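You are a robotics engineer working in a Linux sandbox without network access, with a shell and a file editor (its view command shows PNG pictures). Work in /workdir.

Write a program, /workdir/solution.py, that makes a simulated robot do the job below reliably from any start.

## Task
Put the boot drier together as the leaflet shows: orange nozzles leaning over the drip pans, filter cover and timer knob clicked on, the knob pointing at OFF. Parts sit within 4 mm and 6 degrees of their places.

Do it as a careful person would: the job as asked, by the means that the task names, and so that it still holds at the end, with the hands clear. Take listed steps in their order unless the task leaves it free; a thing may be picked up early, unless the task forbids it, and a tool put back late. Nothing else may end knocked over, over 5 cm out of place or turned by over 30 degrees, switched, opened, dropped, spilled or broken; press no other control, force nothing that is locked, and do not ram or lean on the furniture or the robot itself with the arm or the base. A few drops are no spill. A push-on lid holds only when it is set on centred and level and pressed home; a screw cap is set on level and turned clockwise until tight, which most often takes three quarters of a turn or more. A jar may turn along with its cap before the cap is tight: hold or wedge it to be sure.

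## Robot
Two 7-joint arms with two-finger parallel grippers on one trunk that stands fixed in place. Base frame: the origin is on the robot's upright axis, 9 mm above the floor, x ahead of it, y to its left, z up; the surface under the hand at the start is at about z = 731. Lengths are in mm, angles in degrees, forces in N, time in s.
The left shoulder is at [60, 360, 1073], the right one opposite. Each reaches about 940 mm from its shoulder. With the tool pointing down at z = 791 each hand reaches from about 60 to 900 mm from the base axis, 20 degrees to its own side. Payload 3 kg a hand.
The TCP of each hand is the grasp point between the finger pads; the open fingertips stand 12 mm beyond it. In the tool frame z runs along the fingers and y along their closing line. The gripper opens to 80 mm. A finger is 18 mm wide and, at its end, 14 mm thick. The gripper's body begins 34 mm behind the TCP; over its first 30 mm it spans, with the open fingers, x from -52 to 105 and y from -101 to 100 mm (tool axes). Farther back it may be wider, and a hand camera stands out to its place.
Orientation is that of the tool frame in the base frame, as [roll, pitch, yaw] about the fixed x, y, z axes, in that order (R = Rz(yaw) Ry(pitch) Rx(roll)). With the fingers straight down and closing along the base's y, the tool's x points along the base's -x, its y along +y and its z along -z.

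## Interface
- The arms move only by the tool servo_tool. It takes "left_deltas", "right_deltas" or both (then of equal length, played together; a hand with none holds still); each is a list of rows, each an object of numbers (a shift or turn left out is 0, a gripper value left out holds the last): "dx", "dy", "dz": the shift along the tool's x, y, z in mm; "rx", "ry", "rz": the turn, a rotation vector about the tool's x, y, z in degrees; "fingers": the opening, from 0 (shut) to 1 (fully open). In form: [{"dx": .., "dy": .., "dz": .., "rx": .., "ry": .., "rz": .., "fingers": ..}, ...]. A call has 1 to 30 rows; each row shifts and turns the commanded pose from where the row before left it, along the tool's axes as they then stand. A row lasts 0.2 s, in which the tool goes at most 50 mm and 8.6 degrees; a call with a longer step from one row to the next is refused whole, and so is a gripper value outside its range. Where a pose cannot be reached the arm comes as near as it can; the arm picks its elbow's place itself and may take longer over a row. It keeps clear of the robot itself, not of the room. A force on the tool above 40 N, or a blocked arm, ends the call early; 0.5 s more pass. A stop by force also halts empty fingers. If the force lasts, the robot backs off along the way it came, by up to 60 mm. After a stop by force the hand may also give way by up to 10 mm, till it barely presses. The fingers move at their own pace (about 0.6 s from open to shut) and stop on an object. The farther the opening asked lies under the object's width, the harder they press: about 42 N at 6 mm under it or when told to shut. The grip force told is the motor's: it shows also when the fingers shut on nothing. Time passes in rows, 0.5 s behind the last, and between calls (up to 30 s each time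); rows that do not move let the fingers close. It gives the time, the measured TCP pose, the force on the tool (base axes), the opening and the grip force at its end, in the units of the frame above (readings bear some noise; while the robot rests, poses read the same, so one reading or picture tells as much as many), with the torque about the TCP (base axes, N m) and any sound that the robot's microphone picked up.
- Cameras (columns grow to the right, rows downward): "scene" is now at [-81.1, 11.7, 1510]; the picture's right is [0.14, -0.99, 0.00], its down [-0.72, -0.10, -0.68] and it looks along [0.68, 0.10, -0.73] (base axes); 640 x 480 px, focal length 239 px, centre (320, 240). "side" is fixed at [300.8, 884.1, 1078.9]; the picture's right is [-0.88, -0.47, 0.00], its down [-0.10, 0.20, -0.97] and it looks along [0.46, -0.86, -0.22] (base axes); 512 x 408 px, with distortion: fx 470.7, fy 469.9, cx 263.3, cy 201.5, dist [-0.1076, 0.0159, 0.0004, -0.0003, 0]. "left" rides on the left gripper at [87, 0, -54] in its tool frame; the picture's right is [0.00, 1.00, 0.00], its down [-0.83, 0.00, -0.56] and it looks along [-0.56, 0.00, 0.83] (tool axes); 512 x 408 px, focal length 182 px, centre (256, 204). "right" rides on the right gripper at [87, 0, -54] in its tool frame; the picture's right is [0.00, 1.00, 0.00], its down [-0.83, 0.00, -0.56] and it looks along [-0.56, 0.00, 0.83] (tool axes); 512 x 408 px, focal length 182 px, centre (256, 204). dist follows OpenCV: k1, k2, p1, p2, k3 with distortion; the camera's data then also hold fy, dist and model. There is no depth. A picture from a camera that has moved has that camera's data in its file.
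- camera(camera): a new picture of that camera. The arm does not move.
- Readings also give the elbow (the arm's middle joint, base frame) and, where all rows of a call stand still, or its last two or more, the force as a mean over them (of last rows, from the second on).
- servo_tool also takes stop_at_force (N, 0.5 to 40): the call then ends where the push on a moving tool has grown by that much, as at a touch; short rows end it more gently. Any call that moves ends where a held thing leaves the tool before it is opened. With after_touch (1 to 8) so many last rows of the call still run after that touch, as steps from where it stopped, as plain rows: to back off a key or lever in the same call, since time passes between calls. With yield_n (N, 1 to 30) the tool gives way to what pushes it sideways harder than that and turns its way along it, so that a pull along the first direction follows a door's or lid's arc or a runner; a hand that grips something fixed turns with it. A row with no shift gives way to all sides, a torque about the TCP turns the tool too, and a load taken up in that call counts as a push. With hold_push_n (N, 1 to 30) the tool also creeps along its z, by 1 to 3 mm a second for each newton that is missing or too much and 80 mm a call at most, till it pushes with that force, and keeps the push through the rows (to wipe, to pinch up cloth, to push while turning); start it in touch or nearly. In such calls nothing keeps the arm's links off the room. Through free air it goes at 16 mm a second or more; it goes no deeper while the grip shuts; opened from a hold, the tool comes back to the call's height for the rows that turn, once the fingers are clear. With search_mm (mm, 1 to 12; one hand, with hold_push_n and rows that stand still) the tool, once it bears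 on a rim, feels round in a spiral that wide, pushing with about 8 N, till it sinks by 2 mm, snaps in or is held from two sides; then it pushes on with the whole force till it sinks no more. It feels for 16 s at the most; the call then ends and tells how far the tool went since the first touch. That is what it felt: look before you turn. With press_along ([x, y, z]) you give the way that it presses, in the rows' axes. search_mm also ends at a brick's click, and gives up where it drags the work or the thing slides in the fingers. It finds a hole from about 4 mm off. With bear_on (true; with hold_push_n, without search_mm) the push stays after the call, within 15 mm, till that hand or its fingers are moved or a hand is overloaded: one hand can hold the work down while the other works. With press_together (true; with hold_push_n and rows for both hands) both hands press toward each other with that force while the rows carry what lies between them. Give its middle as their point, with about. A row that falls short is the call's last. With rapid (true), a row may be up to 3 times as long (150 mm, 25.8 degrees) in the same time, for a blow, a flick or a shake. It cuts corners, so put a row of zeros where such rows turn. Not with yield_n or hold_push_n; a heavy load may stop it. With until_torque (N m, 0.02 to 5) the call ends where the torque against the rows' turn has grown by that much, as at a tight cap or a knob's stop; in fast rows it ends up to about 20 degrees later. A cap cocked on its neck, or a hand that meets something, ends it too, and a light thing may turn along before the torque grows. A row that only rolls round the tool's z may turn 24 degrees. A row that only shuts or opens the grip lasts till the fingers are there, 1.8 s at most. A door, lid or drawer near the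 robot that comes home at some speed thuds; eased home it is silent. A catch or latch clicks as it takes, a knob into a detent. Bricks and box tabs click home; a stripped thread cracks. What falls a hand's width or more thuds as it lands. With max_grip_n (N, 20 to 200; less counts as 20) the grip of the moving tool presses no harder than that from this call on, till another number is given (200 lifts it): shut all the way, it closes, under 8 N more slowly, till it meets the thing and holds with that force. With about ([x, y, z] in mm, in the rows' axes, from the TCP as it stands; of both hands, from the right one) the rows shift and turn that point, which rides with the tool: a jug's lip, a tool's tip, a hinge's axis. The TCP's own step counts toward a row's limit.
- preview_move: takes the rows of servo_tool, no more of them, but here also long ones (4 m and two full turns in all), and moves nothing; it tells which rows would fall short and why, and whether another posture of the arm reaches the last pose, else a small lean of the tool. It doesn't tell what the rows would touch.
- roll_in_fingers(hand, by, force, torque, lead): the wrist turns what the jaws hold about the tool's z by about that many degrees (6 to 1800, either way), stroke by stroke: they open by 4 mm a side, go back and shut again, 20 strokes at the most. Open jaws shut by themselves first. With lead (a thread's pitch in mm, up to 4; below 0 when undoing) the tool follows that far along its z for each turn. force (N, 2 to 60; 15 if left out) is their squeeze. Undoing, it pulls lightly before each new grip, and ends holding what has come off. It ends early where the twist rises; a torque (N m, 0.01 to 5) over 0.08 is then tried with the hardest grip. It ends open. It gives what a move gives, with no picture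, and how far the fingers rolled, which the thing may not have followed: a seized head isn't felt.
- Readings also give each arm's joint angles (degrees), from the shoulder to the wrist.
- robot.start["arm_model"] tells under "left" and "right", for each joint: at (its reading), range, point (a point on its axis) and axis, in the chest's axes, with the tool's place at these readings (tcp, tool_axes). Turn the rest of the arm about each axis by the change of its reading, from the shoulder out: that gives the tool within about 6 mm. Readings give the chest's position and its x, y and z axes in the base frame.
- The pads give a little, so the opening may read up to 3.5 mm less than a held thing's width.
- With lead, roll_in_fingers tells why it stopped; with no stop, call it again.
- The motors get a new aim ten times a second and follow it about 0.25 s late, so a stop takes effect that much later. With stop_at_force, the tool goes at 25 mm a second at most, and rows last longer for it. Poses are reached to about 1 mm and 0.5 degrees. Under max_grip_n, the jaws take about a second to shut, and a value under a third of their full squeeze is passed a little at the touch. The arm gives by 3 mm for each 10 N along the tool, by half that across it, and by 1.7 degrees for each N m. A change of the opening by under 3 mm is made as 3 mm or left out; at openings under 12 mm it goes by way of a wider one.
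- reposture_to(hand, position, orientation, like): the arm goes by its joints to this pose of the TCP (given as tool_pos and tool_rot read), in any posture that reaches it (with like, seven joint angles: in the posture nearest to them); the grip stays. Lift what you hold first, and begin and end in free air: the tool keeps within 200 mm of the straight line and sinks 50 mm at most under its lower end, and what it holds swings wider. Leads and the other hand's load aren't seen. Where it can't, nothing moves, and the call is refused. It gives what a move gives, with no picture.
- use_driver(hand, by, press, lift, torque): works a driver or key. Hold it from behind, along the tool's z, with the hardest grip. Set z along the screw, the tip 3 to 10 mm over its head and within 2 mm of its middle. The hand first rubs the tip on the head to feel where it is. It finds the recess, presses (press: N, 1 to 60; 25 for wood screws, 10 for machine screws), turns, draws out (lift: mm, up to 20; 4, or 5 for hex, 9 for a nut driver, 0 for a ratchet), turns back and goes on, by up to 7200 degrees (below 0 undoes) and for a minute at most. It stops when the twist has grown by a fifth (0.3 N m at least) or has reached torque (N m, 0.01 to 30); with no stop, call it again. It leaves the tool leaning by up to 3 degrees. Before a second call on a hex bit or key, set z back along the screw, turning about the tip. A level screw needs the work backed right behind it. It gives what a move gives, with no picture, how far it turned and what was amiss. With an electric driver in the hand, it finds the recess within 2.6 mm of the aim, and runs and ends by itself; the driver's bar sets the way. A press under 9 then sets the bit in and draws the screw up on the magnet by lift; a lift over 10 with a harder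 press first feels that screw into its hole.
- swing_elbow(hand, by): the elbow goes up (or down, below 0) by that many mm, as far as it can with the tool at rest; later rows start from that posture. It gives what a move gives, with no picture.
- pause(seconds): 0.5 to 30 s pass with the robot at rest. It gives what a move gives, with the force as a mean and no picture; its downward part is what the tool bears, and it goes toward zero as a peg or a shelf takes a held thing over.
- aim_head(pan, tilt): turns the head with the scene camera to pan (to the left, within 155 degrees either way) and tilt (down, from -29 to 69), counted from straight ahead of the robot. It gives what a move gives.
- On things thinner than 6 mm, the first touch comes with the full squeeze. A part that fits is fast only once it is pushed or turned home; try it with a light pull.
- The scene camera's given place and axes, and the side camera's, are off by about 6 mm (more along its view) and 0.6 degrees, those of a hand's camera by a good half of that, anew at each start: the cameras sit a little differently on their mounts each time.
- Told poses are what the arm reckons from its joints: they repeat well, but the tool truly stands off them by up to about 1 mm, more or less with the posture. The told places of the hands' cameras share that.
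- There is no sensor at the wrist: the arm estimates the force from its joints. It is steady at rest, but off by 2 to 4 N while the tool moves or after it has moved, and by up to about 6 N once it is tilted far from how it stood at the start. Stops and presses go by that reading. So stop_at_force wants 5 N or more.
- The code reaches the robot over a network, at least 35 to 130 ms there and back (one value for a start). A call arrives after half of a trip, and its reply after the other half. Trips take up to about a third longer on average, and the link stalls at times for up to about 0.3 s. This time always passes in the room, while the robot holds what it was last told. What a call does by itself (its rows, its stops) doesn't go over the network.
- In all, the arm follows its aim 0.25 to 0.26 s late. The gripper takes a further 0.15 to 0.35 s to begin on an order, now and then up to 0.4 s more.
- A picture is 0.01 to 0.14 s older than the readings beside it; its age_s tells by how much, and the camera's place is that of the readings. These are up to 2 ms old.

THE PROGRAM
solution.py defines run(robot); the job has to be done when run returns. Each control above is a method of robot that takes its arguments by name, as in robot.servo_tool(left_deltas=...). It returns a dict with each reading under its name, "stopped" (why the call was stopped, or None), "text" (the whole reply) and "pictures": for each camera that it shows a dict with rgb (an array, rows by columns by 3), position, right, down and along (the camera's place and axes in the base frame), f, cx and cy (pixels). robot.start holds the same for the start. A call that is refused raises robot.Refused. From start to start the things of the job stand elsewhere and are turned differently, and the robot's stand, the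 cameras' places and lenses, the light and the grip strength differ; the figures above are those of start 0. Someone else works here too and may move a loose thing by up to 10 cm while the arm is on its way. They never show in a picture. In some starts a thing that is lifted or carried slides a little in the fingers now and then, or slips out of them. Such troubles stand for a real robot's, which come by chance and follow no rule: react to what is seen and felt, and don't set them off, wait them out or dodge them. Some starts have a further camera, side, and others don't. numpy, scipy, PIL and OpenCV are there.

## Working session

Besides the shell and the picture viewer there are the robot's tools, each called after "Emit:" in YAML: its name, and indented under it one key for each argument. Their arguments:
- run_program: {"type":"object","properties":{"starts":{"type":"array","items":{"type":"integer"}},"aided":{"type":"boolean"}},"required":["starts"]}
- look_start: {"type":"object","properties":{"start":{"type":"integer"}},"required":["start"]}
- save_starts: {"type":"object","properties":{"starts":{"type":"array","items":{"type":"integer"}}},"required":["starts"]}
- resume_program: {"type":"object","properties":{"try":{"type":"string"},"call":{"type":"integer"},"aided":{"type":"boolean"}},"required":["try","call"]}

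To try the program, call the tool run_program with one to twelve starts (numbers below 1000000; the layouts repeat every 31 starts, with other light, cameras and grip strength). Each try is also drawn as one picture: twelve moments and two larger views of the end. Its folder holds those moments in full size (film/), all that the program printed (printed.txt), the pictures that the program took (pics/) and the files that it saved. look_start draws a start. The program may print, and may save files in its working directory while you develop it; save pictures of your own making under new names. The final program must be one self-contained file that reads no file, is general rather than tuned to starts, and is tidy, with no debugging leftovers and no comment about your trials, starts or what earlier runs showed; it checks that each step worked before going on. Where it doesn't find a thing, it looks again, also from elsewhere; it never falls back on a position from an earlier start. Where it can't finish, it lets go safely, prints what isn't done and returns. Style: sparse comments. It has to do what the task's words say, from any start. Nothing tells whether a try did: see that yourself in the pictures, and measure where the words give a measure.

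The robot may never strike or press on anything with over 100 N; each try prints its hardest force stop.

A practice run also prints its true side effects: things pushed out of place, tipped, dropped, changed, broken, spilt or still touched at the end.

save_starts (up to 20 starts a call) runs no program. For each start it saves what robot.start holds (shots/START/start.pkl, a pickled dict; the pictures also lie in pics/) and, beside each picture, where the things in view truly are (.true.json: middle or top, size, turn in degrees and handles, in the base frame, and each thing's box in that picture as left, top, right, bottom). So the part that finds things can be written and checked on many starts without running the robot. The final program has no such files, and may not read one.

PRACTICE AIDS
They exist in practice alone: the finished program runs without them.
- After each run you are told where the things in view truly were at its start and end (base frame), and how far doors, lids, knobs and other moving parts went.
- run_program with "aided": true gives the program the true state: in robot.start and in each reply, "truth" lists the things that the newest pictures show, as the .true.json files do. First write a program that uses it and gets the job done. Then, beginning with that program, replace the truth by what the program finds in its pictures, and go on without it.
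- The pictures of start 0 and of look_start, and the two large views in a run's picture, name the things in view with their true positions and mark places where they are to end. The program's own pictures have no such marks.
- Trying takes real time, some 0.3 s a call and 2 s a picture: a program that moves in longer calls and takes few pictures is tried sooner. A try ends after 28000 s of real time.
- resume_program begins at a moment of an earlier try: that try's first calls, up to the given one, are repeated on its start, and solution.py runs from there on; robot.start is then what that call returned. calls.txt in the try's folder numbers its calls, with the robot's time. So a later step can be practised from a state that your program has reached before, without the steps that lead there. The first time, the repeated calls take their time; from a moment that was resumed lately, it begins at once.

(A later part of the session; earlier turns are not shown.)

```bash
cd /workdir && cat src/10_geometry.py src/20_shapes.py
```

```text
"""Assembles the boot drier: finds the parts by fitting their shapes to the hand cameras'
pictures, then picks, places and checks them in the leaflet's order."""
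import collections
import functools
import itertools

import cv2
import numpy as np
from scipy import ndimage
from scipy.spatial import ConvexHull
from scipy.spatial.transform import Rotation

X, Y, Z = np.eye(3)
HANDS = ("left", "right")


# ---------------------------------------------------------------- geometry

def pose(rot=np.eye(3), at=(0, 0, 0)):
    out = np.eye(4)
    out[:3, :3], out[:3, 3] = rot, at
    return out


def shift(by):
    return pose(at=by)


def turn(vector, about=(0, 0, 0)):
    """A turn by a rotation vector in degrees about a point."""
    rot = cv2.Rodrigues(np.radians(np.asarray(vector, float)))[0]
    return pose(rot, about - rot @ about)


def turn_of(frame):
    return Rotation.from_matrix(frame[:3, :3]).as_rotvec(degrees=True)


def inv(frame):
    return pose(frame[:3, :3].T, -frame[:3, :3].T @ frame[:3, 3])


def apply(frame, points):
    return np.asarray(points) @ frame[:3, :3].T + frame[:3, 3]


def norm(vectors):
    return np.linalg.norm(vectors, axis=-1)


def dot(a, b):
    return (a * b).sum(-1)


def unit(vectors):
    return vectors / np.maximum(norm(vectors)[..., None], 1e-9)


def angle(a, b):
    return np.degrees(np.arccos(np.clip(unit(a) @ unit(b), -1, 1)))


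def heading(vector):
    return np.degrees(np.arctan2(vector[1], vector[0]))


def wrap(degrees):
    return (degrees + 180) % 360 - 180


def first(pair):
    return pair[0]


def oblong(width, depth, radius=0.0, at=(0, 0)):
    """Outline of a rectangle with rounded corners."""
    arc = np.radians([0, 30, 60, 90] if radius else [45])
    corner = np.c_[width / 2 - radius * (1 - np.cos(arc)), depth / 2 - radius * (1 - np.sin(arc))]
    return np.vstack([corner * sign for sign in itertools.product((1, -1), repeat=2)]) + at


def disc(diameter, at=(0, 0)):
    arc = np.radians(np.arange(0, 360, 12))
    return np.c_[np.cos(arc), np.sin(arc)] * diameter / 2 + at


def prism(outline, *heights):
    return np.vstack([np.c_[outline, np.full(len(outline), z)] for z in heights])


def block(xs, ys, zs):
    return np.array(list(itertools.product(xs, ys, zs)), float)


class Convex:
    """A convex hull: its planes, and sample points along its edges."""

    def __init__(self, points):
        hull = ConvexHull(points)
        self.corners = points[hull.vertices]
        self.planes = np.unique(hull.equations.round(5), axis=0)
        rows = []
        for i, k in itertools.product(range(len(hull.simplices)), range(3)):
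            j = hull.neighbors[i, k]
            one, other = hull.equations[[i, j], :3]
            if i < j and one @ other < 0.99999:
                a, b = points[np.delete(hull.simplices[i], k)]
                count = max(1, round(norm(b - a) / 2))
                rows += [[a + (b - a) * (m + 0.5) / count, (b - a) / count, one, other] for m in range(count)]
        self.edges = np.array(rows)

    def span(self, origin, rays):
        slope = rays @ self.planes[:, :3].T + 1e-12
        reach = -(self.planes[:, :3] @ origin + self.planes[:, 3]) / slope
        return np.where(slope < 0, reach, 0).max(1), np.where(slope > 0, reach, np.inf).min(1)

    def distance(self, points):
        return (points @ self.planes[:, :3].T + self.planes[:, 3]).max(1)


class Solid:
    """A painted convex piece, perhaps hollow. Only the edges of crisp pieces are measured."""

    def __init__(self, paint, points, hollow=None, crisp=True, bevel=1.3):
        self.paint, self.crisp = paint, crisp
        self.outer = Convex(points)
        self.inner = None if hollow is None else Convex(hollow)
        self.centre = (points.min(0) + points.max(0)) / 2
        self.radius = norm(points - self.centre).max()
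        self.edges = self.outer.edges
        if self.inner:
            rim = self.inner.edges[self.outer.distance(self.inner.edges[:, 0]) > -0.01].copy()
            rim[:, 2:, :2] *= -1
            self.edges = np.concatenate([self.edges, rim])
        outward = unit(self.edges[:, 2] + self.edges[:, 3])
        cosine = np.maximum((outward * self.edges[:, 2]).sum(1, keepdims=True), 0.6)
        self.edges[:, 0] -= outward * bevel * (1 / cosine - 1)

    def hit(self, origin, rays):
        near, far = self.outer.span(origin, rays)
        if self.inner:
            enter, leave = self.inner.span(origin, rays)
            near = np.where((enter < near + 0.01) & (leave > near), leave + 0.01, near)
        return np.where(near < far, near, np.inf)


class Shape:
    """A rigid thing made of solids, in its own frame."""

    def __init__(self, solids):
        self.solids = solids
        self.corners = np.vstack([s.outer.corners for s in solids])
        self.low, self.high = self.corners.min(0), self.corners.max(0)
        self.centre = (self.low + self.high) / 2
        self.radius = norm(self.corners - self.centre).max()
        crisp = [s for s in solids if s.crisp]
        self.edges = np.concatenate([s.edges for s in crisp] or [np.zeros((0, 4, 3))])
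        self.edge_paint = np.array([s.paint for s in crisp for _ in s.edges], int)

    def skin(self):
        """Points just inside and just outside the surface."""
        thick = 3 + self.radius / 15
        points = np.random.default_rng(0).uniform(self.low - 2 * thick, self.high + 2 * thick, (8000, 3))
        depth = np.min([s.outer.distance(points) for s in self.solids], axis=0) / thick
        return points[(depth > -1.3) & (depth < -0.2)][:150], points[(depth > 0.2) & (depth < 1.3)][:150]

    def cast(self, origin, rays):
        """Distance and paint at which each ray meets the shape."""
        depth, paint = np.full(len(rays), np.inf), np.zeros(len(rays), int)
        for solid in self.solids:
            which = passing(solid.centre - origin, solid.radius, rays)
            if len(which):
                found = solid.hit(origin, rays[which])
                nearer = found < depth[which]
                depth[which[nearer]], paint[which[nearer]] = found[nearer], solid.paint
        return depth, paint


def passing(centre, radius, rays):
    """Indices of the rays from the origin that pass through a ball."""
    beyond = centre @ centre - radius ** 2
    return np.flatnonzero(rays @ centre > (np.sqrt(beyond) if beyond > 0 else -np.inf))


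# ---------------------------------------------------------------- the kit and the hand

TABLE, DARK, GREY, WHITE, ORANGE, BLUE, BROWN, VAGUE, HIDDEN = range(9)
DECK = 52.3
BOOT_PORTS, GLOVE_PORTS = [(-110, 48), (110, 48)], [(-38, 54), (38, 54)]
PAN_BEDS = [(-105, -38), (105, -38)]
FILTER_BED, CEDAR_CUP, SPINDLE = (-30, -42), (0, 8), (40, -46)


def stripes(paint, size, places, height):
    return [Solid(paint, prism(oblong(*size, 0, at), height, height + 0.2), bevel=0) for at in places]


def sleeve(outside, inside, *heights, paint=DARK):
    return Solid(paint, prism(outside, *heights), prism(inside, *heights), crisp=paint != VAGUE)


def horn(radius=2.3):
    rings = [(16.3, 19.9, 39), (17.3, -20, 40), (13.7, -24.7, 87.1), (13.7, -40, 87.1), (14.4, -45.6, 82.2)]
    return np.array([[side * (x - radius + radius * np.cos(up)), y + radius * np.sin(up) * np.cos(around),
                      z + radius * np.sin(up) * np.sin(around)] for x, y, z in rings for side in (-1, 1)
                     for up in np.radians([20, 55, 90]) for around in np.radians(np.arange(0, 360, 30))])


UNIT = Shape(
    [Solid(GREY, np.vstack([prism(oblong(282, 164, 5.5), 0), prism(oblong(283.8, 163.8, 5.5), DECK - 3.3),
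                            prism(oblong(277.2, 157.2, 5.5), DECK)])),
     sleeve(oblong(57.6, 37.7, 4, FILTER_BED), oblong(49.3, 29.7, 0, FILTER_BED), DECK, DECK + 10.2),
     sleeve(disc(33.9, CEDAR_CUP), disc(25, CEDAR_CUP), DECK, DECK + 10.5),
     Solid(VAGUE, prism(disc(6, SPINDLE), DECK, DECK + 10), crisp=False)]
    + [Solid(DARK, prism(oblong(27.7, 37.7, 0, at), DECK, DECK + 17.3)) for at in BOOT_PORTS]
    + [Solid(DARK, prism(oblong(23.7, 19.7, 0, at), DECK, DECK + 15.3)) for at in GLOVE_PORTS]
    + [sleeve(oblong(63, 73, 5, at), oblong(55, 65, 2, at), DECK, DECK + 5, paint=VAGUE) for at in PAN_BEDS])
FILTER = Shape([Solid(WHITE, prism(oblong(50, 30), 0, 22))])
COVER = Shape([sleeve(oblong(64, 44, 4.3), oblong(59, 39), 0, 26), Solid(DARK, prism(oblong(64, 44), 26, 28))]
              + stripes(GREY, (2.25, 32), [(x, 0) for x in range(-24, 25, 6)], 28))
KNOB = Shape([Solid(ORANGE, prism(disc(30), 0, 20), bevel=0.5)])
CEDAR = Shape([Solid(BROWN, prism(disc(26), 0, 26))])
PAN = Shape([Solid(DARK, prism(oblong(54, 64, 5.1), 0, 18))])
GLOVE_DUCT = Shape([Solid(DARK, prism(oblong(30, 26, 4), 0, 55))])
BOOT_DUCT = Shape([Solid(DARK, prism(oblong(34, 44, 4), 0, 95))])
BLADE = [(15.8, 26.8), (25, 47.4), (23.15, 76), (20.5, 84), (15, 89.1), (8, 91.2)]
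PADDLE = Shape([Solid(BLUE, prism(oblong(23.7, 20), 0, 16)), Solid(BLUE, prism(oblong(30, 26), 16, 26.8)),
                Solid(BLUE, np.vstack([block((-x, x), (-8.3, 8.3), [z]) for x, z in BLADE]))])
NOZZLE = Shape([Solid(ORANGE, prism(oblong(27.8, 38), 0, 18)), Solid(ORANGE, prism(oblong(34, 44), 18, 41)),
                Solid(ORANGE, horn())] + stripes(DARK, (18.5, 2.4), [(0, -27.6), (0, -31.9), (0, -36.3)], 89.4))
LEAFLET = Shape([Solid(WHITE, np.vstack([block((-210, 210), (-96, -90), [0]), block((-210, 210), (54, 60), [264])])),
                 Solid(WHITE, block((-210, 210), (-93, 96), (0, 3))),
                 Solid(VAGUE, np.vstack([block((-195, 195), (-90, 92), [3]), block((-195, 195), [58], [260])]),
                       crisp=False)])

FINGER = Shape([Solid(DARK, np.vstack([block((-9.75, 9.75), (1.5, 8.85), [-4.9]),
                                       block((-8.7, 8.7), (1.5, 9.25), [9.75])]), bevel=0)]
               + [Solid(paint, np.vstack(pieces), crisp=False) for paint, *pieces in [
                   (VAGUE, block((-10, 10), (-2, 1.5), (-5.2, 10))),
                   (GREY, block((-8.7, 8.7), (9, 12.5), (-4.8, 9.6))),
                   (GREY, block((-9.5, 9.5), (8.85, 14), [-4.9]), block((-10, 10), (18, 26), [-21])),
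                   (VAGUE, block((-10, 10), (12.5, 15.5), (10, -5)), block((-11, 11), [28], [-21])),
                   (VAGUE, block((-11.5, 11.5), (9, 28), (-36, -21)))]])
PALM = Shape([Solid(VAGUE, block((-21, 21), (-105, 105), (-100, -33)), crisp=False)])
```

```bash
cd /workdir && cat src/30_fit.py src/35_seek.py
```

```text
# ---------------------------------------------------------------- fitting shapes to pictures

TABLE_RGB = np.array([170, 160, 110], np.float32)
FREE = 50.0
ON_TABLE = (FREE, FREE, 0.4, 0.1, 0.1, FREE)


def contrast_table():
    """For each paint against each other, the colour weights that are larger on the first."""
    table = np.zeros((VAGUE + 1, VAGUE + 1, 3))
    light, warm, cool = np.ones(3), np.array([1, -1.2, -0.5]), np.array([-1.2, -0.5, 1])
    pairs = {(TABLE, DARK): light, (GREY, DARK): light, (WHITE, DARK): light,
             (ORANGE, DARK): (1, 0, -0.6), (BROWN, DARK): (1, 0, -0.5), (BLUE, DARK): (-0.8, 0, 1),
             (GREY, TABLE): (-0.5, -0.25, 1), (WHITE, TABLE): (-0.35, -0.2, 1), (WHITE, GREY): (1, 0.6, 0),
             (ORANGE, BLUE): (1, 0, -1), (BROWN, BLUE): (1, 0, -1)}
    for ground in (TABLE, GREY, WHITE):
        pairs.update({(ORANGE, ground): warm, (BROWN, ground): warm, (BLUE, ground): cool})
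    for (a, b), weights in pairs.items():
        table[a, b] = unit(np.array(weights, float))
        table[b, a] = -table[a, b]
    return table


CONTRAST = contrast_table()


class Body:
    """A shape at a pose: in the base frame, or in the frame of the hand or body that carries it."""

    def __init__(self, shape, frame, parent=None):
        self.shape, self.frame, self.parent = shape, frame, parent

    @property
    def world(self):
        return self.parent.frame @ self.frame if self.parent else self.frame

    @property
    def centre(self):
        return apply(self.world, self.shape.centre)

    def attach(self, parent):
        self.frame, self.parent = inv(parent.frame) @ self.world if parent else self.world, parent


class Mount:
    """A camera's pose on its hand, and how many pixels bright areas bleed into dark ones in its pictures."""

    def __init__(self, frame):
        self.frame, self.bleed = frame, 0.54


class View:
    """A hand camera's picture, with the tool's pose and the fingers as they stood."""

    def __init__(self, hand, picture):
        self.hand, self.frame, self.mount = hand, hand.frame, hand.mount
        self.focal, self.middle = picture["f"], np.array([picture["cx"], picture["cy"]]) - 0.5
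        self.rgb = balanced(picture["rgb"])
        side = shift(Y * hand.opening / 2)
        self.fingers = [Body(FINGER, side, hand), Body(FINGER, turn(180 * Z) @ side, hand)]
        self.gripper = self.fingers + [Body(PALM, pose(), hand)]

    @property
    def camera(self):
        return self.frame @ self.mount.frame

    def seen(self, body):
        """The body's pose in the camera's frame."""
        return inv(self.mount.frame) @ body.frame if body.parent is self.hand else inv(self.camera) @ body.world

    def pixels(self, points):
        return self.middle + self.focal * points[..., :2] / np.maximum(points[..., 2:], 1.0)

    def rays(self, pixels):
        return unit(np.c_[(pixels - self.middle) / self.focal, np.ones(len(pixels))])

    def within(self, pixels, margin=3):
        return ((pixels > margin) & (pixels < np.array(self.rgb.shape[1::-1]) - 1 - margin)).all(-1)

    def cast(self, pixels, bodies):
        """Distance and paint that the bodies and the gripper should show at the pixels."""
        rays = self.rays(pixels)
        depth, paint = np.full(len(rays), np.inf), np.full(len(rays), TABLE)
        for body in bodies + self.gripper:
            seen = self.seen(body)
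            which = passing(apply(seen, body.shape.centre), body.shape.radius, rays)
            if len(which):
                found, colour = body.shape.cast(inv(seen)[:3, 3], rays[which] @ seen[:3, :3])
                nearer = found < depth[which]
                depth[which[nearer]], paint[which[nearer]] = found[nearer], colour[nearer]
        return depth, paint

    def paints(self):
        """Each pixel's paint, judged by its colour."""
        rgb = cv2.GaussianBlur(self.rgb, (3, 3), 0.6)
        red, green, blue = np.log(rgb + 8).transpose(2, 0, 1)
        warm, cool, light = red - green, blue - green, rgb.max(2)
        coarse = np.mgrid[2:rgb.shape[0]:4, 2:rgb.shape[1]:4]
        hidden = np.isfinite(self.cast(coarse.reshape(2, -1).T[:, ::-1], [])[0]).reshape(coarse.shape[1:])
        rules = {HIDDEN: ndimage.binary_dilation(hidden, border_value=1).repeat(4, 0).repeat(4, 1),
                 ORANGE: (warm > 0.28) & (cool < -0.52), BROWN: (warm > 0.15) & (cool < -0.22),
                 BLUE: (warm < -0.2) & (cool > 0.1), TABLE: (warm > -0.02) & (cool < -0.21) & (light > 55),
                 DARK: light < 80, GREY: abs(warm) < 0.11}
        return np.select(list(rules.values()), list(rules), VAGUE).astype(np.uint8)

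    def paint_at(self, points):
        column, row = self.pixels(apply(inv(self.camera), points)).round().astype(int).T
        return self.paints[row.clip(0, len(self.paints) - 1), column.clip(0, len(self.paints[0]) - 1)]

    def shows_table_for(self, body):
        """Whether bare table shows where a near body should."""
        near = norm(body.centre - self.camera[:3, 3]) < 400
        return near and (self.paint_at(apply(body.world, body.shape.skin[0])) == TABLE).mean() > 0.5

    def outline(self, body):
        """The body's contours: points in its frame, their pixels, outward normals, paints and lengths."""
        seen, edges = self.seen(body), body.shape.edges
        sight = edges[:, 0] - inv(seen)[:3, 3]
        which = np.flatnonzero((sight * edges[:, 2]).sum(1) * (sight * edges[:, 3]).sum(1) < 0)
        points, steps, one, other = edges[which].transpose(1, 0, 2) @ seen[:3, :3].T
        points = points + seen[:3, 3]
        pixels = self.pixels(points)
        along = self.pixels(points + steps) - pixels
        normals = unit(along)[:, ::-1] * (1, -1)
        normals *= np.sign(((self.pixels(points + 0.1 * (one + other)) - pixels) * normals).sum(1))[:, None]
        keep = self.within(pixels) & (points[:, 2] > 20)
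        return (edges[which[keep], 0], pixels[keep], normals[keep], body.shape.edge_paint[which[keep]],
                norm(along[keep]))


def balanced(rgb):
    """The picture scaled so that the table has its usual colour."""
    rgb = rgb.astype(np.float32)
    some = rgb[:300:4, ::4].reshape(-1, 3)
    red, green, blue = some.T
    wood = (green > 70) & (blue < 0.93 * green) & (blue > 0.4 * green) & (abs(red / (green + 1) - 1.05) < 0.17)
    return rgb * (TABLE_RGB / np.median(some[wood], axis=0)) if wood.sum() > 200 else rgb


def sample(image, pixels):
    pixels = pixels.astype(np.float32)
    return cv2.remap(image, pixels[..., 0], pixels[..., 1], cv2.INTER_LINEAR, borderMode=cv2.BORDER_REPLICATE)


class Trace:
    """Where a picture shows a body's visible contours, sought within some pixels of where they should be."""

    def __init__(self, view, body, scene, reach):
        self.view, self.body = view, body
        points, pixels, normals, paint, length = view.outline(body)
        distance = norm(apply(view.seen(body), points))
        aside = np.array([[0], [-0.7], [0.7], [1.9]]) + np.array([[0], [0], [1], [1]]) * 0.6 * view.focal / distance
        probes = pixels + aside[..., None] * normals
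        depth, shown = (a.reshape(4, -1) for a in view.cast(probes.reshape(-1, 2), scene))
        weights = CONTRAST[paint, shown[2]]
        keep = (depth[0] > distance - 2) & (shown[1] == paint) & (shown[2] == shown[3]) & weights.any(1)
        self.points, self.normals, self.length = points[keep], normals[keep], length[keep]
        self.found, self.weight, self.darker = pixels[keep], np.zeros(keep.sum()), np.zeros(keep.sum())
        if keep.any():
            self.seek(weights[keep], reach)

    def seek(self, weights, reach):
        steps = np.arange(-reach - 1.25, reach + 1.3, 0.5)
        line = self.found[:, None] + steps[:, None] * self.normals[:, None]
        aside = (self.normals[:, ::-1] * (1, -1))[:, None]
        colours = sum(sample(self.view.rgb, line + k * aside) for k in (-1, 0, 1)) / 3
        level = (colours * weights[:, None]).sum(2)
        fall, steps = level[:, :-3] - level[:, 3:], steps[:-3] + 0.75
        inner = fall[:, 1:-1]
        peaks = np.where((inner >= fall[:, :-2]) & (inner > fall[:, 2:]), np.maximum(inner, 0), 0)
        best = (peaks * np.exp(-0.5 * (steps[1:-1] / reach) ** 2)).argmax(1)
        rows = np.arange(len(best))
        before, peak, after = (fall[rows, best + k] for k in range(3))
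        fine = np.clip(0.25 * (after - before) / np.maximum(2 * peak - before - after, 1e-3), -0.5, 0.5)
        self.found = self.found + (steps[best + 1] + fine)[:, None] * self.normals
        inside, outside = (sample(self.view.rgb, (self.found + k * self.normals)[None])[0] for k in (-1.5, 1.5))
        share = (inside - outside) * weights
        darker = (share * (outside - inside) / (outside + inside + 1)).sum(1) / np.maximum(share.sum(1), 5)
        self.darker = np.clip(darker, -1, 1)
        self.found += self.view.mount.bleed * self.darker[:, None] * self.normals
        self.weight = np.clip((peaks[rows, best] - 5) / 15, 0, 1) * self.length

    def misfit(self):
        """Each point's miss in pixels, its place in the base frame, and the miss's gradient there."""
        view, camera = self.view, self.view.camera
        points = apply(view.seen(self.body), self.points)
        miss = ((view.pixels(points) - self.found) * self.normals).sum(1)
        depth = np.maximum(points[:, 2:], 1.0)
        slope = np.c_[self.normals, -(self.normals * points[:, :2] / depth).sum(1)] * view.focal / depth
        return miss, apply(camera, points), slope @ camera[:3, :3].T


class Unknown:
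    """Lets a thing's frame shift and turn about a pivot, as far as the spreads (mm, degrees) make likely."""

    def __init__(self, thing, spread, pivot=None):
        self.thing, self.start, self.spread = thing, thing.frame, np.array(spread, float)
        self.pivot = thing.frame[:3, 3] if pivot is None else np.array(pivot, float)
        self.change = np.zeros(6)

    def step(self, by):
        self.change += by
        self.thing.frame = shift(self.change[:3]) @ turn(self.change[3:], self.pivot) @ self.start

    def jacobian(self, trace, points, slope):
        view, body = trace.view, trace.body
        held = body.parent is view.hand
        if self.thing is body:
            sign, parent = 1, view.frame if held else body.world @ inv(body.frame)
        elif self.thing is body.parent:
            sign, parent = 1, pose()
        elif self.thing is view.mount:
            sign, parent = -1, view.frame
        elif self.thing is view and not held:
            sign, parent = -1, pose()
        else:
            return None
        arm = points - apply(parent, self.pivot + self.change[:3])
        return sign * np.c_[slope @ parent[:3, :3], np.radians(np.cross(arm, slope) @ parent[:3, :3])]


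def fit(views, bodies, unknowns, scene, reaches=(6, 3, 2)):
    """Moves the unknowns till the bodies' contours lie on the pictures' edges. Returns the last traces."""
    prior = np.concatenate([u.spread for u in unknowns]) ** -2
    for reach in reaches:
        traces = [Trace(view, body, scene, reach) for view in views
                  for body in bodies + (view.fingers if any(u.thing is view.mount for u in unknowns) else [])]
        for width in (0.6 * reach, 0.35 * reach, 0.2 * reach):
            normal = np.diag(prior)
            pull = -prior * np.concatenate([u.change for u in unknowns])
            for trace in traces:
                miss, points, slope = trace.misfit()
                blocks = {i: u.jacobian(trace, points, slope) for i, u in enumerate(unknowns)}
                used = [i for i in blocks if blocks[i] is not None]
                if used and len(miss):
                    columns = np.concatenate([np.arange(6) + 6 * i for i in used])
                    jacobian = np.hstack([blocks[i] for i in used])
                    weighted = jacobian.T * (trace.weight / (1 + (miss / width) ** 2))
                    normal[np.ix_(columns, columns)] += weighted @ jacobian
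                    pull[columns] -= weighted @ miss
            for unknown, by in zip(unknowns, np.linalg.solve(normal, pull).reshape(-1, 6)):
                unknown.step(by)
    return traces


def support(traces, body):
    """The share of the body's visible contour that lies on edges, and that contour's length in pixels."""
    mine = [t for t in traces if t.body is body]
    total = sum(t.length.sum() for t in mine)
    good = sum(np.minimum(3 * t.weight, t.length) @ np.exp(-(t.misfit()[0] / 1.1) ** 2) for t in mine)
    return good / max(total, 1.0), total


def find_fingers(views):
    """Finds where a camera really sits on its hand from the fingertips in its pictures."""
    view, mount = views[0], views[0].mount
    light = np.median([v.rgb.mean(2) for v in views], axis=0)
    moves = block(*[np.arange(-15, 15.1, 1.25)] * 3)
    score = 0
    for finger in view.fingers:
        trace = Trace(view, finger, [], 1)
        pixels = view.pixels(apply(view.seen(finger), trace.points) - moves[:, None])
        score += (sample(light, pixels + 2 * trace.normals) - 2 * sample(light, pixels - 2 * trace.normals)).sum(1)
    mount.frame = mount.frame @ shift(moves[score.argmax()])
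    fit(views, [], [Unknown(mount, (2, 2, 2, 0.1, 0.1, 0.1))], [], (4, 2))


def find_mark(views, knob, scene):
    """Turns the knob's frame to where the pictures show its white line. Returns how clear the line is."""
    def paleness(view, points):
        colours = sample(view.rgb, view.pixels(apply(view.seen(knob), points)))
        return colours[..., 2] / (colours[..., 0] + 10)

    def shows_top(view):
        ring = apply(view.seen(knob), prism(disc(22), 20))
        pixels = view.pixels(ring)
        return view.within(pixels).all() and (abs(view.cast(pixels, scene)[0] - norm(ring)) < 1).all()

    views = sorted(filter(shows_top, views), key=lambda view: norm(view.seen(knob)[:3, 3]))
    spins = np.arange(0, 360, 3)
    spokes = np.array([apply(turn(spin * Z), block([0], range(5, 12), [20.4])) for spin in spins])
    score = sum((np.median(paleness(view, spokes), axis=1) / len(views) for view in views), np.zeros(len(spins)))
    score = ndimage.gaussian_filter1d(score - np.median(score), 2, mode="wrap")
    if score.max() > 0.04:
        knob.frame = knob.frame @ turn(spins[score.argmax()] * Z)
        aside, along = np.arange(-4, 4.1, 0.25), np.arange(4, 11.1, 0.5)
        for _ in range(2 if norm(views[0].seen(knob)[:3, 3]) < 170 else 0):
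            pale = paleness(views[0], block(aside, along, [20.4]).reshape(len(aside), -1, 3))
            pale = np.maximum(pale - 0.7 * np.percentile(pale, 30) - 0.3 * pale.max(), 1e-6)
            slope = np.polyfit(along, aside @ pale / pale.sum(0), 1)[0]
            knob.frame = knob.frame @ turn(-np.degrees(np.arctan(slope)) * Z)
    return score.max()


class Volume:
    """The paints that some pictures show at the nodes of a grid in space."""
    LIKE = {UNIT: {GREY: 1, DARK: 0.6}, LEAFLET: {GREY: 1, DARK: 0.5}, FILTER: {GREY: 1, DARK: 0.2},
            COVER: {DARK: 1, GREY: 0.8}, KNOB: {ORANGE: 1, BROWN: 0.3}, NOZZLE: {ORANGE: 1, BROWN: 0.3},
            PADDLE: {BLUE: 1}, CEDAR: {BROWN: 1, ORANGE: 0.1}}

    def __init__(self, views, low, high, pitch):
        self.low, self.pitch = np.array(low, float), pitch
        self.size = tuple(np.ceil((high - self.low) / pitch).astype(int))
        self.nodes = nodes = self.low + pitch * np.indices(self.size).reshape(3, -1).T
        self.counts = np.zeros((len(nodes), HIDDEN + 1), np.uint8)
        for view in views:
            self.counts[np.arange(len(nodes)), view.paint_at(nodes)] += 1
        self.seen = np.maximum(len(views) - self.counts[:, HIDDEN], min(len(views), 3)).astype(np.float32)

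    def clear(self, bodies):
        taken = distances(self.nodes, bodies, 3) < 3
        self.counts[taken] = 0
        self.counts[taken, TABLE] = self.seen[taken]

    def table_top(self):
        """Places in the grid's lowest layer that lie well within the table's edges."""
        wood = ndimage.binary_opening((self.counts[:, TABLE] > 0.6 * self.seen).reshape(self.size)[..., 0], iterations=3)
        inner = ndimage.distance_transform_edt(np.pad(ndimage.binary_fill_holes(wood), 1))[1:-1, 1:-1] * self.pitch > 80
        return self.nodes.reshape(*self.size, 3)[::5, ::5, 0, :2][inner[::5, ::5]]

    def votes(self, shape, against):
        weights = {TABLE: -against, **self.LIKE.get(shape, {DARK: 1})}
        votes = sum(self.counts[:, paint] * np.float32(w) for paint, w in weights.items()) / self.seen
        return votes.clip(-against / 3, 1).reshape(self.size)

    def footprint(self, shape):
        """The pose, up to a half turn, at which a big thing's foot fits the grid's lowest layer best."""
        margin = int(shape.radius / self.pitch) + 4
        votes = np.pad(self.votes(shape, 2)[..., 0], margin)
        nodes = self.pitch * block(*[np.arange(-margin, margin + 1)] * 2, [0])
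        found = []
        for spin in range(-180, 0, 3):
            out = (abs(apply(turn(-spin * Z), nodes)) - shape.high)[:, :2].max(1).reshape(2 * margin + 1, -1)
            inside, around = np.where(out < -15, 0.3, out < 0), (out > 0) & (out < 15)
            scores = cv2.matchTemplate(votes, np.float32(inside / inside.sum() - around / around.sum()), cv2.TM_CCORR)
            cell = np.unravel_index(scores.argmax(), scores.shape)
            found.append((scores[cell], shift(self.low + self.pitch * np.r_[cell, 0]) @ turn(spin * Z)))
        return max(found, key=first)[1]

    def proposals(self, shape, stances, count):
        """The poses, among all shifts and spins of the stances, at which the colours fit the shape best."""
        margin = int(shape.radius * 1.3 / self.pitch) + 2
        votes = np.pad(self.votes(shape, 0.7), ((margin, margin), (margin, margin), (0, margin)))
        strides, found = np.array(votes.strides) // votes.itemsize, []
        for stance in stances:
            height = apply(stance, shape.centre)[2]
            cells = np.argwhere(votes[:, :, round((height - self.low[2]) / self.pitch)] > 0.3)
            if not len(cells):
                continue
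            frames = [turn(spin * Z) @ stance for spin in range(0, 360, 15)]
            frames = [shift(-apply(f, shape.centre) * (1, 1, 0)) @ f for f in frames]
            scores = np.zeros((len(cells), len(frames)))
            for (i, frame), (sign, points) in itertools.product(enumerate(frames), zip((1, -1), shape.skin)):
                steps = ((apply(frame, points) - self.low * Z) / self.pitch).round().astype(int)
                steps = steps[steps[:, 2] >= 0] @ strides
                scores[:, i] += sign * votes.ravel()[(cells @ strides[:2])[:, None] + steps].mean(1)
            places = np.c_[self.low[:2] + (cells - margin) * self.pitch, np.zeros(len(cells))]
            for _ in range(count):
                cell, i = np.unravel_index(scores.argmax(), scores.shape)
                found.append((scores[cell, i], shift(places[cell]) @ frames[i]))
                scores[norm(places - places[cell]) < 0.7 * shape.radius] = 0
        return [(score, frame) for score, frame in sorted(found, key=first, reverse=True) if score > 0.25]
```

```bash
cd /workdir && cat src/40_arm.py src/45_kinds.py src/50_bench.py
```

```text
# ---------------------------------------------------------------- the arms

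DOWN = turn(180 * Y)
CAMERA = shift((87, 0, -54)) @ turn(90 * Z) @ turn(-34.22 * X)
OPEN = 80.0
ROLL_MIDDLE, ROLL_HALF = -45, 164


def pointing(at, spin=0.0, pitch=0.0):
    """A tool pose: straight down with the camera toward the robot, then pitched ahead and spun."""
    return shift(at) @ turn(spin * Z) @ turn(-pitch * Y) @ DOWN


class Hand:
    def __init__(self, robot, name):
        self.robot, self.name, self.side = robot, name, 1 if name == "left" else -1
        self.shoulder = np.add(robot.start["chest position"], (60, 360 * self.side, 0))
        self.reply, self.offset, self.heard = robot.start, pose(), ""
        self.mount, self.failures = Mount(CAMERA), []
        self.rest = pointing((420, 600 * self.side, self.shoulder[2]))

    def read(self, what):
        return np.array(self.reply[f"{self.name}_{what}"])

    @property
    def told(self):
        return pose(Rotation.from_euler("xyz", self.read("tool_rot"), degrees=True).as_matrix(), self.read("tool_pos"))

    @property
    def frame(self):
        return self.told @ self.offset

    @property
    def opening(self):
        return float(self.read("width"))

    @property
    def clicked(self):
        return "snap" in self.heard or "click" in self.heard

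    def posture(self, frames):
        """For many tool poses, elbow up: the wrists, forearm directions, reach to spare and last joint's angles."""
        along = frames[:, :3, 2]
        flange = frames[:, :3, 3] - 207 * along - self.shoulder
        forearm = unit(flange * (1, 1, 0))
        for _ in range(4):
            out = unit(forearm - along * dot(forearm, along)[:, None])
            wrist = flange - 88 * out
            span = norm(wrist)
            bend = np.arccos(np.clip((span ** 2 + 392.8 ** 2 - 326.6 ** 2) / (2 * 392.8 * span), -1, 1))
            slope = np.maximum(np.arcsin(wrist[:, 2] / span) - bend - 0.21, -1.0)[:, None]
            forearm = unit(wrist * (1, 1, 0)) * np.cos(slope) + Z * np.sin(slope)
        roll = self.side * np.degrees(np.arctan2(-dot(out, frames[:, :3, 1]), -dot(out, frames[:, :3, 0])))
        return wrist + self.shoulder, forearm, 719 - span, wrap(roll - ROLL_MIDDLE) + ROLL_MIDDLE

    def coordinates(self, frame):
        """Place, lean and spin of a pose, the spin counted as the last joint can follow it."""
        lean = unit(np.cross(-Z, frame[:3, 2])) * angle(-Z, frame[:3, 2])
        rough = heading(frame[:3, 3] - self.shoulder) + self.side * self.posture(frame[None])[3][0]
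        return np.r_[frame[:3, 3], lean, rough + wrap(heading(-(turn(-lean) @ frame)[:3, 0]) - rough)]

    def path(self, *frames, step=40.0):
        """The poses of the rows that lead from the first frame through the others."""
        rows = []
        for start, end in zip(frames, frames[1:]):
            a, b = self.coordinates(start), self.coordinates(end)
            count = int(np.ceil(max(norm((b - a)[:3]) / step, (norm((b - a)[3:6]) + abs(b - a)[6]) / 8, 1)))
            rows += [shift(c[:3]) @ turn(c[3:6]) @ turn(c[6] * Z) @ DOWN for c in np.linspace(a, b, count + 1)[1:]]
        return rows

    def deltas(self, poses):
        steps = [inv(a) @ b for a, b in zip([self.frame] + poses, poses)]
        return [dict(zip(("dx", "dy", "dz", "rx", "ry", "rz"), np.r_[s[:3, 3], turn_of(s)].tolist())) for s in steps]

    def send(self, rows, **options):
        """Plays the rows; False if something stopped them."""
        for start in range(0, len(rows), 30):
            self.reply = self.robot.servo_tool(**{self.name + "_deltas": rows[start:start + 30]}, **options)
            self.heard += str(self.reply.get("heard", ""))
            if self.reply["stopped"]:
                return False
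        return True

    def go(self, *frames, step=40.0, opening=None, **options):
        rows = self.deltas(self.path(self.frame, *frames, step=step))
        if opening is not None:
            rows[0]["fingers"] = float(opening) / OPEN
        return self.send(rows, **options)

    def is_at(self, frame):
        offset = inv(frame) @ self.frame
        return norm(offset[:3, 3]) < 4 and norm(turn_of(offset)) < 3

    def grip(self, opening, **options):
        self.send([{"fingers": min(float(opening), OPEN) / OPEN}], **options)

    def look(self):
        self.reply = self.robot.pause(seconds=0.5)
        picture = self.robot.camera(camera=self.name)["pictures"][self.name]
        axes = Rotation.from_matrix(np.c_[picture["right"], picture["down"], picture["along"]]).as_matrix()
        self.offset = inv(self.told) @ pose(axes, picture["position"]) @ inv(CAMERA)
        return View(self, picture)


# ---------------------------------------------------------------- the leaflet's steps

Faces = collections.namedtuple("Faces", "spin width middle half dislike slide", defaults=(0, 0))


def across(width, depth, low, high, dislike=0, spins=2):
    """The pairs of upright faces of a box, between two heights."""
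    sizes = [(depth, width), (width, depth)] * 2
    return [Faces(90 * i, gap, (0, 0, (low + high) / 2), (length / 2, (high - low) / 2), dislike)
            for i, (gap, length) in enumerate(sizes[:spins])]


class Kind:
    """A sort of part: its seats and how deep it goes in there, the faces to hold it by, and those it may lie on.
    Twins are the turns that leave it the same, doubts the spins that pictures may mistake for each other."""

    def __init__(self, name, shape, places, depth, faces, sides, spins=2, flips=1, doubts=(0,), clicks=False,
                 base=None):
        self.name, self.shape, self.depth, self.doubts, self.clicks, self.base = name, shape, depth, doubts, clicks, base
        self.seats = [shift((*at, DECK + (base.high[2] - depth if base else 0))) for at in places]
        self.twins = np.array([turn(360 / spins * i * Z) @ turn(180 * k * X, shape.centre)
                               for k in range(flips) for i in range(spins)])
        self.stances = [self.resting_on(unit(np.array(down, float))) for down in (-Z, *sides)]
        self.flat = shape.high[2] < 30
        holds = [hold for pair in faces for hold in self.holds(pair)]
        self.grasps, self.widths, self.slides, self.dislikes = map(np.array, zip(*holds))

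    def resting_on(self, down):
        frame = turn(unit(np.cross(down, -Z) + 1e-6 * X) * angle(down, -Z))
        return shift(-apply(frame, self.shape.centre) * (1, 1, 0) - apply(frame, self.shape.corners).min(0) * Z) @ frame

    def holds(self, faces):
        for pitch in range(-180, 180, 15) if self.flat else range(-105, 106, 15):
            border = 1 / max(abs(np.array([np.sin(np.radians(pitch)), np.cos(np.radians(pitch))])) / faces.half)
            for beyond in (5.5, *range(3, -int(min(border + 4, 16)), -3)):
                yield (pointing(faces.middle, faces.spin, pitch) @ shift(-(border + beyond) * Z), faces.width,
                       faces.slide, faces.dislike + (beyond + 9) ** 2 / 30)

    def miss(self, frame, seat):
        """How far a pose is from a seat: in mm at its middle, and in degrees."""
        offset = inv(seat) @ frame
        turned = norm(Rotation.from_matrix((offset @ self.twins)[:, :3, :3]).as_rotvec(degrees=True)).min()
        if self.shape is CEDAR:
            turned = np.degrees(np.arccos(min(abs(offset[2, 2]), 1)))
        return norm(apply(offset, self.shape.centre) - self.shape.centre), turned


KINDS = [
    Kind("air filter", FILTER, [FILTER_BED], 10, across(50, 30, 0, 22), (X, Y, Z)),
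    Kind("filter cover", COVER, [FILTER_BED], 22, across(64, 44, 0, 28), (X, Y, Z), clicks=True),
    Kind("timer knob", KNOB, [SPINDLE], 10,
         [Faces(spin, 30, (0, 0, 10), (14, 10), abs(spin % 180 - 90) / 25) for spin in range(0, 360, 15)],
         (X, Z), spins=1, clicks=True),
    Kind("cedar block", CEDAR, [CEDAR_CUP], 10, [Faces(0, 26, (0, 0, 13), (12, 13))], (X,), spins=24, flips=2),
    Kind("drip pan", PAN, PAN_BEDS, 5, across(54, 64, 0, 18), (X, Y, Z), doubts=(0, 90)),
    Kind("glove duct", GLOVE_DUCT, GLOVE_PORTS, 16, across(30, 26, 29, 55), (X, Y), flips=2, doubts=(0, 45, 90, 135)),
    Kind("glove paddle", PADDLE, GLOVE_PORTS, 16,
         [Faces(0, 16.6, (0, 0, 70), (20, 16)), Faces(90, 48, (0, 0, 66), (8, 12), 1), Faces(90, 30, (0, 0, 17), (13, 5), 6)],
         ((0, 1, 0.07), (0.96, 0, -0.27), (1, 0, 0.06)), base=GLOVE_DUCT),
    Kind("boot duct", BOOT_DUCT, BOOT_PORTS, 18, across(34, 44, 65, 95) + across(34, 44, 37, 58, 3), (X, Y), flips=2,
         doubts=(0, 45, 90, 135)),
    Kind("boot nozzle", NOZZLE, BOOT_PORTS, 18,
         [Faces(spin, 31, (0, -22, 67), (13, 13)) for spin in (90, 270)]
         + [Faces(spin, 34, (0, 0, 32), (22, 12), 3) for spin in (90, 270)]
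         + [Faces(spin, 44, (0, 0, 28), (17, 11), 6, 40) for spin in (0, 180)],
         ((1, 0, 0.04), (-1, 0, 0.04), (0, -0.94, -0.33), (0, 0.73, 0.69)), spins=1, doubts=(0, -20, 20), base=BOOT_DUCT)]
BASE = Kind("drier unit", UNIT, [], 0, [faces._replace(middle=(*port, DECK + 7.5)) for port in GLOVE_PORTS
                                        for faces in across(23.7, 19.7, 0, 15, spins=4)], (), spins=1)


class Part(Body):
    def __init__(self, kind, frame, parent=None):
        super().__init__(kind.shape, frame, parent)
        self.kind, self.seat = kind, None

    @property
    def upright(self):
        return (self.world @ self.kind.twins)[:, 2, 2].max() > 0.99


# ---------------------------------------------------------------- what stands on the table

TABLE_SPAN = (250, -650), (1050, 800)
FOUND = 0.5
FACES = unit(np.array([face for face in block((-1, 0, 1), (-1, 0, 1), (0, 1)) if face.any()]))


def distances(points, bodies, reach):
    """How far points are from the bodies and from all that lies under them, up to the reach."""
    out = np.zeros(len(points)) + reach
    for body in bodies:
        world = body.world
        corners = apply(world, body.shape.corners)
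        near = np.flatnonzero(points[:, 2] - out < corners[:, 2].max())
        beside = np.maximum(corners.min(0)[:2] - points[near, :2], points[near, :2] - corners.max(0)[:2])
        near = near[np.maximum(*beside.T) < out[near]]
        faces = apply(turn(heading(world[:3, abs(world[2, :3]).argmin()]) * Z), FACES)
        extent = faces @ points[near].T
        for solid in body.shape.solids if len(near) else []:
            limits = (apply(world, solid.outer.corners) @ faces.T).max(0)
            out[near] = np.minimum(out[near], (extent - limits[:, None]).max(0))
    return out


class Bench:
    """The table, the unit, the leaflet and the parts, as far as pictures have shown them."""

    def __init__(self, height):
        self.height, self.unit, self.leaflet, self.ground = height, None, None, None
        self.parts, self.seats, self.clues, self.clicked, self.unit_lost = [], [], [], set(), False

    @property
    def bodies(self):
        return [body for body in (self.unit, self.leaflet) if body] + self.parts

    @property
    def loose(self):
        return [part for part in self.parts if part.parent is None]

    @property
    def empty(self):
        return [seat for seat in self.seats if all(part.seat is not seat for part in self.parts)]

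    @property
    def missing(self):
        return [kind for kind in KINDS for _ in kind.seats[sum(p.kind is kind for p in self.parts):]]

    def stack(self, seat):
        """The seated parts on the same spot of the deck as a seat, from the bottom up."""
        parts = [part for part in self.parts if part.seat and norm((part.seat.frame - seat.frame)[:2, 3]) < 1]
        return sorted(parts, key=lambda part: self.seats.index(part.seat))

    def topmost(self, part):
        return self.stack(part.seat)[-1] if part.seat else part

    def aim(self, target):
        """Where a part has to go; a seat on a duct goes by how that duct stands."""
        if target in self.seats and target.kind.base and self.stack(target):
            duct = self.stack(target)[0]
            return duct.world @ inv(duct.seat.frame) @ target.frame
        return target.world

    def lose(self, thing):
        self.parts = [part for part in self.parts if part is not thing]
        self.unit_lost |= thing is self.unit
        self.clues.append(thing.centre)

    def settle(self, part):
        """Counts a part as seated if it sits in an empty seat, and has clicked there if it has to."""
        for seat in self.empty:
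            away, turned = part.kind.miss(part.world, seat.world)
            fast = part.kind in self.clicked
            if seat.kind is part.kind and (away < 6 if fast else away < 3 and turned < 4.5 and not part.kind.clicks):
                part.attach(self.unit)
                part.frame, part.seat = max(part.frame @ part.kind.twins, key=np.trace), seat
                return True
        return False

    def floor(self, views):
        return Volume(views, (200, -800, self.height + 10), (1300, 950, self.height + 11), 4)

    def survey(self, views):
        mounts = list({view.mount: 0 for view in views})
        for mount in mounts:
            find_fingers([view for view in views if view.mount is mount])
        floor = self.floor(views)
        self.unit = self.best_fit(views, Part(BASE, shift(-10 * Z) @ floor.footprint(UNIT)), (0, 180),
                                  (FREE, FREE, 15, 0.1, 0.1, FREE), (8, 5, 3, 2))[1]
        self.seats = [seat for kind in KINDS for seat in
                      sorted((Part(kind, frame, self.unit) for frame in kind.seats), key=lambda seat: -seat.centre[0])]
        self.height = self.unit.frame[2, 3]
        floor.clear([self.unit])
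        self.leaflet = Body(LEAFLET, floor.footprint(LEAFLET))
        self.leaflet.frame[2, 3] = self.height
        fit(views, [self.leaflet], [Unknown(self.leaflet, ON_TABLE)], self.bodies, (6, 3))
        self.ground = floor.table_top()
        for _ in range(2):
            self.seek(views, *TABLE_SPAN)
            things = [self.unit] + self.parts
            unknowns = [Unknown(mount, (2, 2, 2, 0.4, 0.4, 0.4)) for mount in mounts]
            unknowns += [Unknown(thing, (FREE, FREE, 3, 0.05, 0.05, FREE)) for thing in things]
            fit(views, things, unknowns, self.bodies, (3, 2))
            self.height = np.median([thing.frame[2, 3] for thing in things])
            for thing in things:
                thing.frame[2, 3] = self.height
        for part in self.parts:
            if part.shape is KNOB:
                find_mark(views, part, self.bodies)

    def leeway(self, thing, unsure):
        if thing is self.unit:
            return Unknown(thing, np.multiply((1, 1, 0.001, 0.001, 0.001, 0.5), 10 if unsure else 1))
        if thing.parent and not thing.seat:
            return Unknown(thing, (1, 0.3, 0.08, 0.15, 0.04, 0.3), (0, 0, 0))
        spread = ((2, 2, 1, 1.5, 1.5, 3) if unsure else (0.5, 0.5, 0.1, 0.2, 0.2, 1) if thing.seat
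                  else (1.5, 1.5, 0.05, 0.1, 0.1, 3) if thing.upright else (1.5, 1.5, 0.2, 0.5, 0.5, 3))
        return Unknown(thing, spread, apply(thing.frame, thing.shape.centre))

    def update(self, views, unsure=()):
        """Refits the things that the pictures show well, and the pictures' own places.
        Gives the share of each such thing's contour that was found."""
        def shown(thing):
            near = [view for view in views if norm(thing.centre - view.camera[:3, 3]) < 330 + thing.shape.radius]
            length = sum(Trace(view, thing, self.bodies, 1).length.sum() for view in near)
            return length > (450 if thing is self.unit else 40)

        things = list(filter(shown, [self.unit] + self.parts))
        unknowns = [self.leeway(thing, thing in unsure) for thing in things]
        traces = fit(views, things, unknowns + [Unknown(view, (1.5, 1.5, 1.5, 0.2, 0.2, 0.2)) for view in views],
                     self.bodies, (5, 3, 2, 1.5))
        shares = {thing: support(traces, thing)[0] for thing in things}
        for unknown in unknowns:
            if shares[unknown.thing] < FOUND:
                unknown.thing.frame = unknown.start
        return shares

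    def refit_slid(self, view, part, before, share):
        """Fits a held part afresh in case it has slid in the fingers; gives the better share of contour found."""
        found = [(share + 0.04, part.frame)]
        for sag, swing in itertools.product((0, 5, 10), (0, -12, 12)):
            part.frame = shift(-sag * view.frame[2, :3]) @ turn(swing * Y) @ before
            unknown = Unknown(part, (1.5, 0.3, 3, 0.3, 0.7, 0.5), (0, 0, 0))
            share = support(fit([view], [part], [unknown], self.bodies, (7, 4, 2, 1.5)), part)[0]
            found.append((share - abs(turn_of(part.frame @ inv(before))[1]) / 150, part.frame))
        share, part.frame = max(found, key=first)
        return share

    def find_unit(self, views, floor):
        """Fits the unit from where it was and from where its colours show."""
        frame = floor.footprint(UNIT)
        frame[2, 3] = self.unit.frame[2, 3]
        found = []
        for self.unit.frame in (self.unit.frame, frame, frame @ turn(180 * Z)):
            share = self.best_fit(views, self.unit, (0,), (FREE, FREE, 0.01, 0.01, 0.01, FREE), (12, 8, 5, 3, 2))[0]
            found.append((share, self.unit.frame))
        self.unit.frame = max(found, key=first)[1]

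    def best_fit(self, views, body, spins, spread=ON_TABLE, reaches=(4, 2)):
        """Fits the body from each of the spins; gives the best share of contour found, and the body so posed."""
        start, centre, found = body.frame, body.centre, []
        for spin in spins:
            body.frame = turn(spin * Z, centre) @ start
            traces = fit(views, [body], [Unknown(body, spread, centre)], list({*self.bodies, body}), reaches)
            found.append((support(traces, body)[0], body.frame))
        share, body.frame = max(found, key=first)
        return share, body

    def review(self, views, low, high):
        """Checks the things against new pictures of a stretch of the table, and looks there for those that are gone."""
        shares = self.update(views)
        if shares.get(self.unit, 1) < FOUND:
            self.find_unit(views, self.floor(views))
            shares = self.update(views)
        self.unit_lost = shares.get(self.unit, 1) < FOUND
        for part in self.loose if self.unit_lost else self.parts:
            if shares.get(part, 1) < FOUND:
                self.lose(part)
        self.seek(views, low, high, fallen=True)

    def seek(self, views, low, high, fallen=False):
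        """Looks for the missing parts in a stretch of the table."""
        if not self.missing:
            return
        volume = Volume(views, (*low, self.height + 2), (*high, self.height + 105), 4)
        volume.clear(self.bodies)
        found = []
        for kind in dict.fromkeys(self.missing):
            stances = [shift(self.height * Z) @ stance for stance in kind.stances[:None if fallen else 1]]
            for score, frame in volume.proposals(kind.shape, stances, 6)[:8]:
                part = Part(kind, frame)
                share, part = self.best_fit(views, part, kind.doubts if part.upright else (0,))
                found.append((share * score, part))
        for merit, part in sorted(found, key=first, reverse=True):
            inside = distances(apply(part.frame, part.shape.skin[0]), self.bodies, 1) < 0
            if merit > 0.3 and part.kind in self.missing and inside.mean() < 0.15:
                self.parts.append(part)
```

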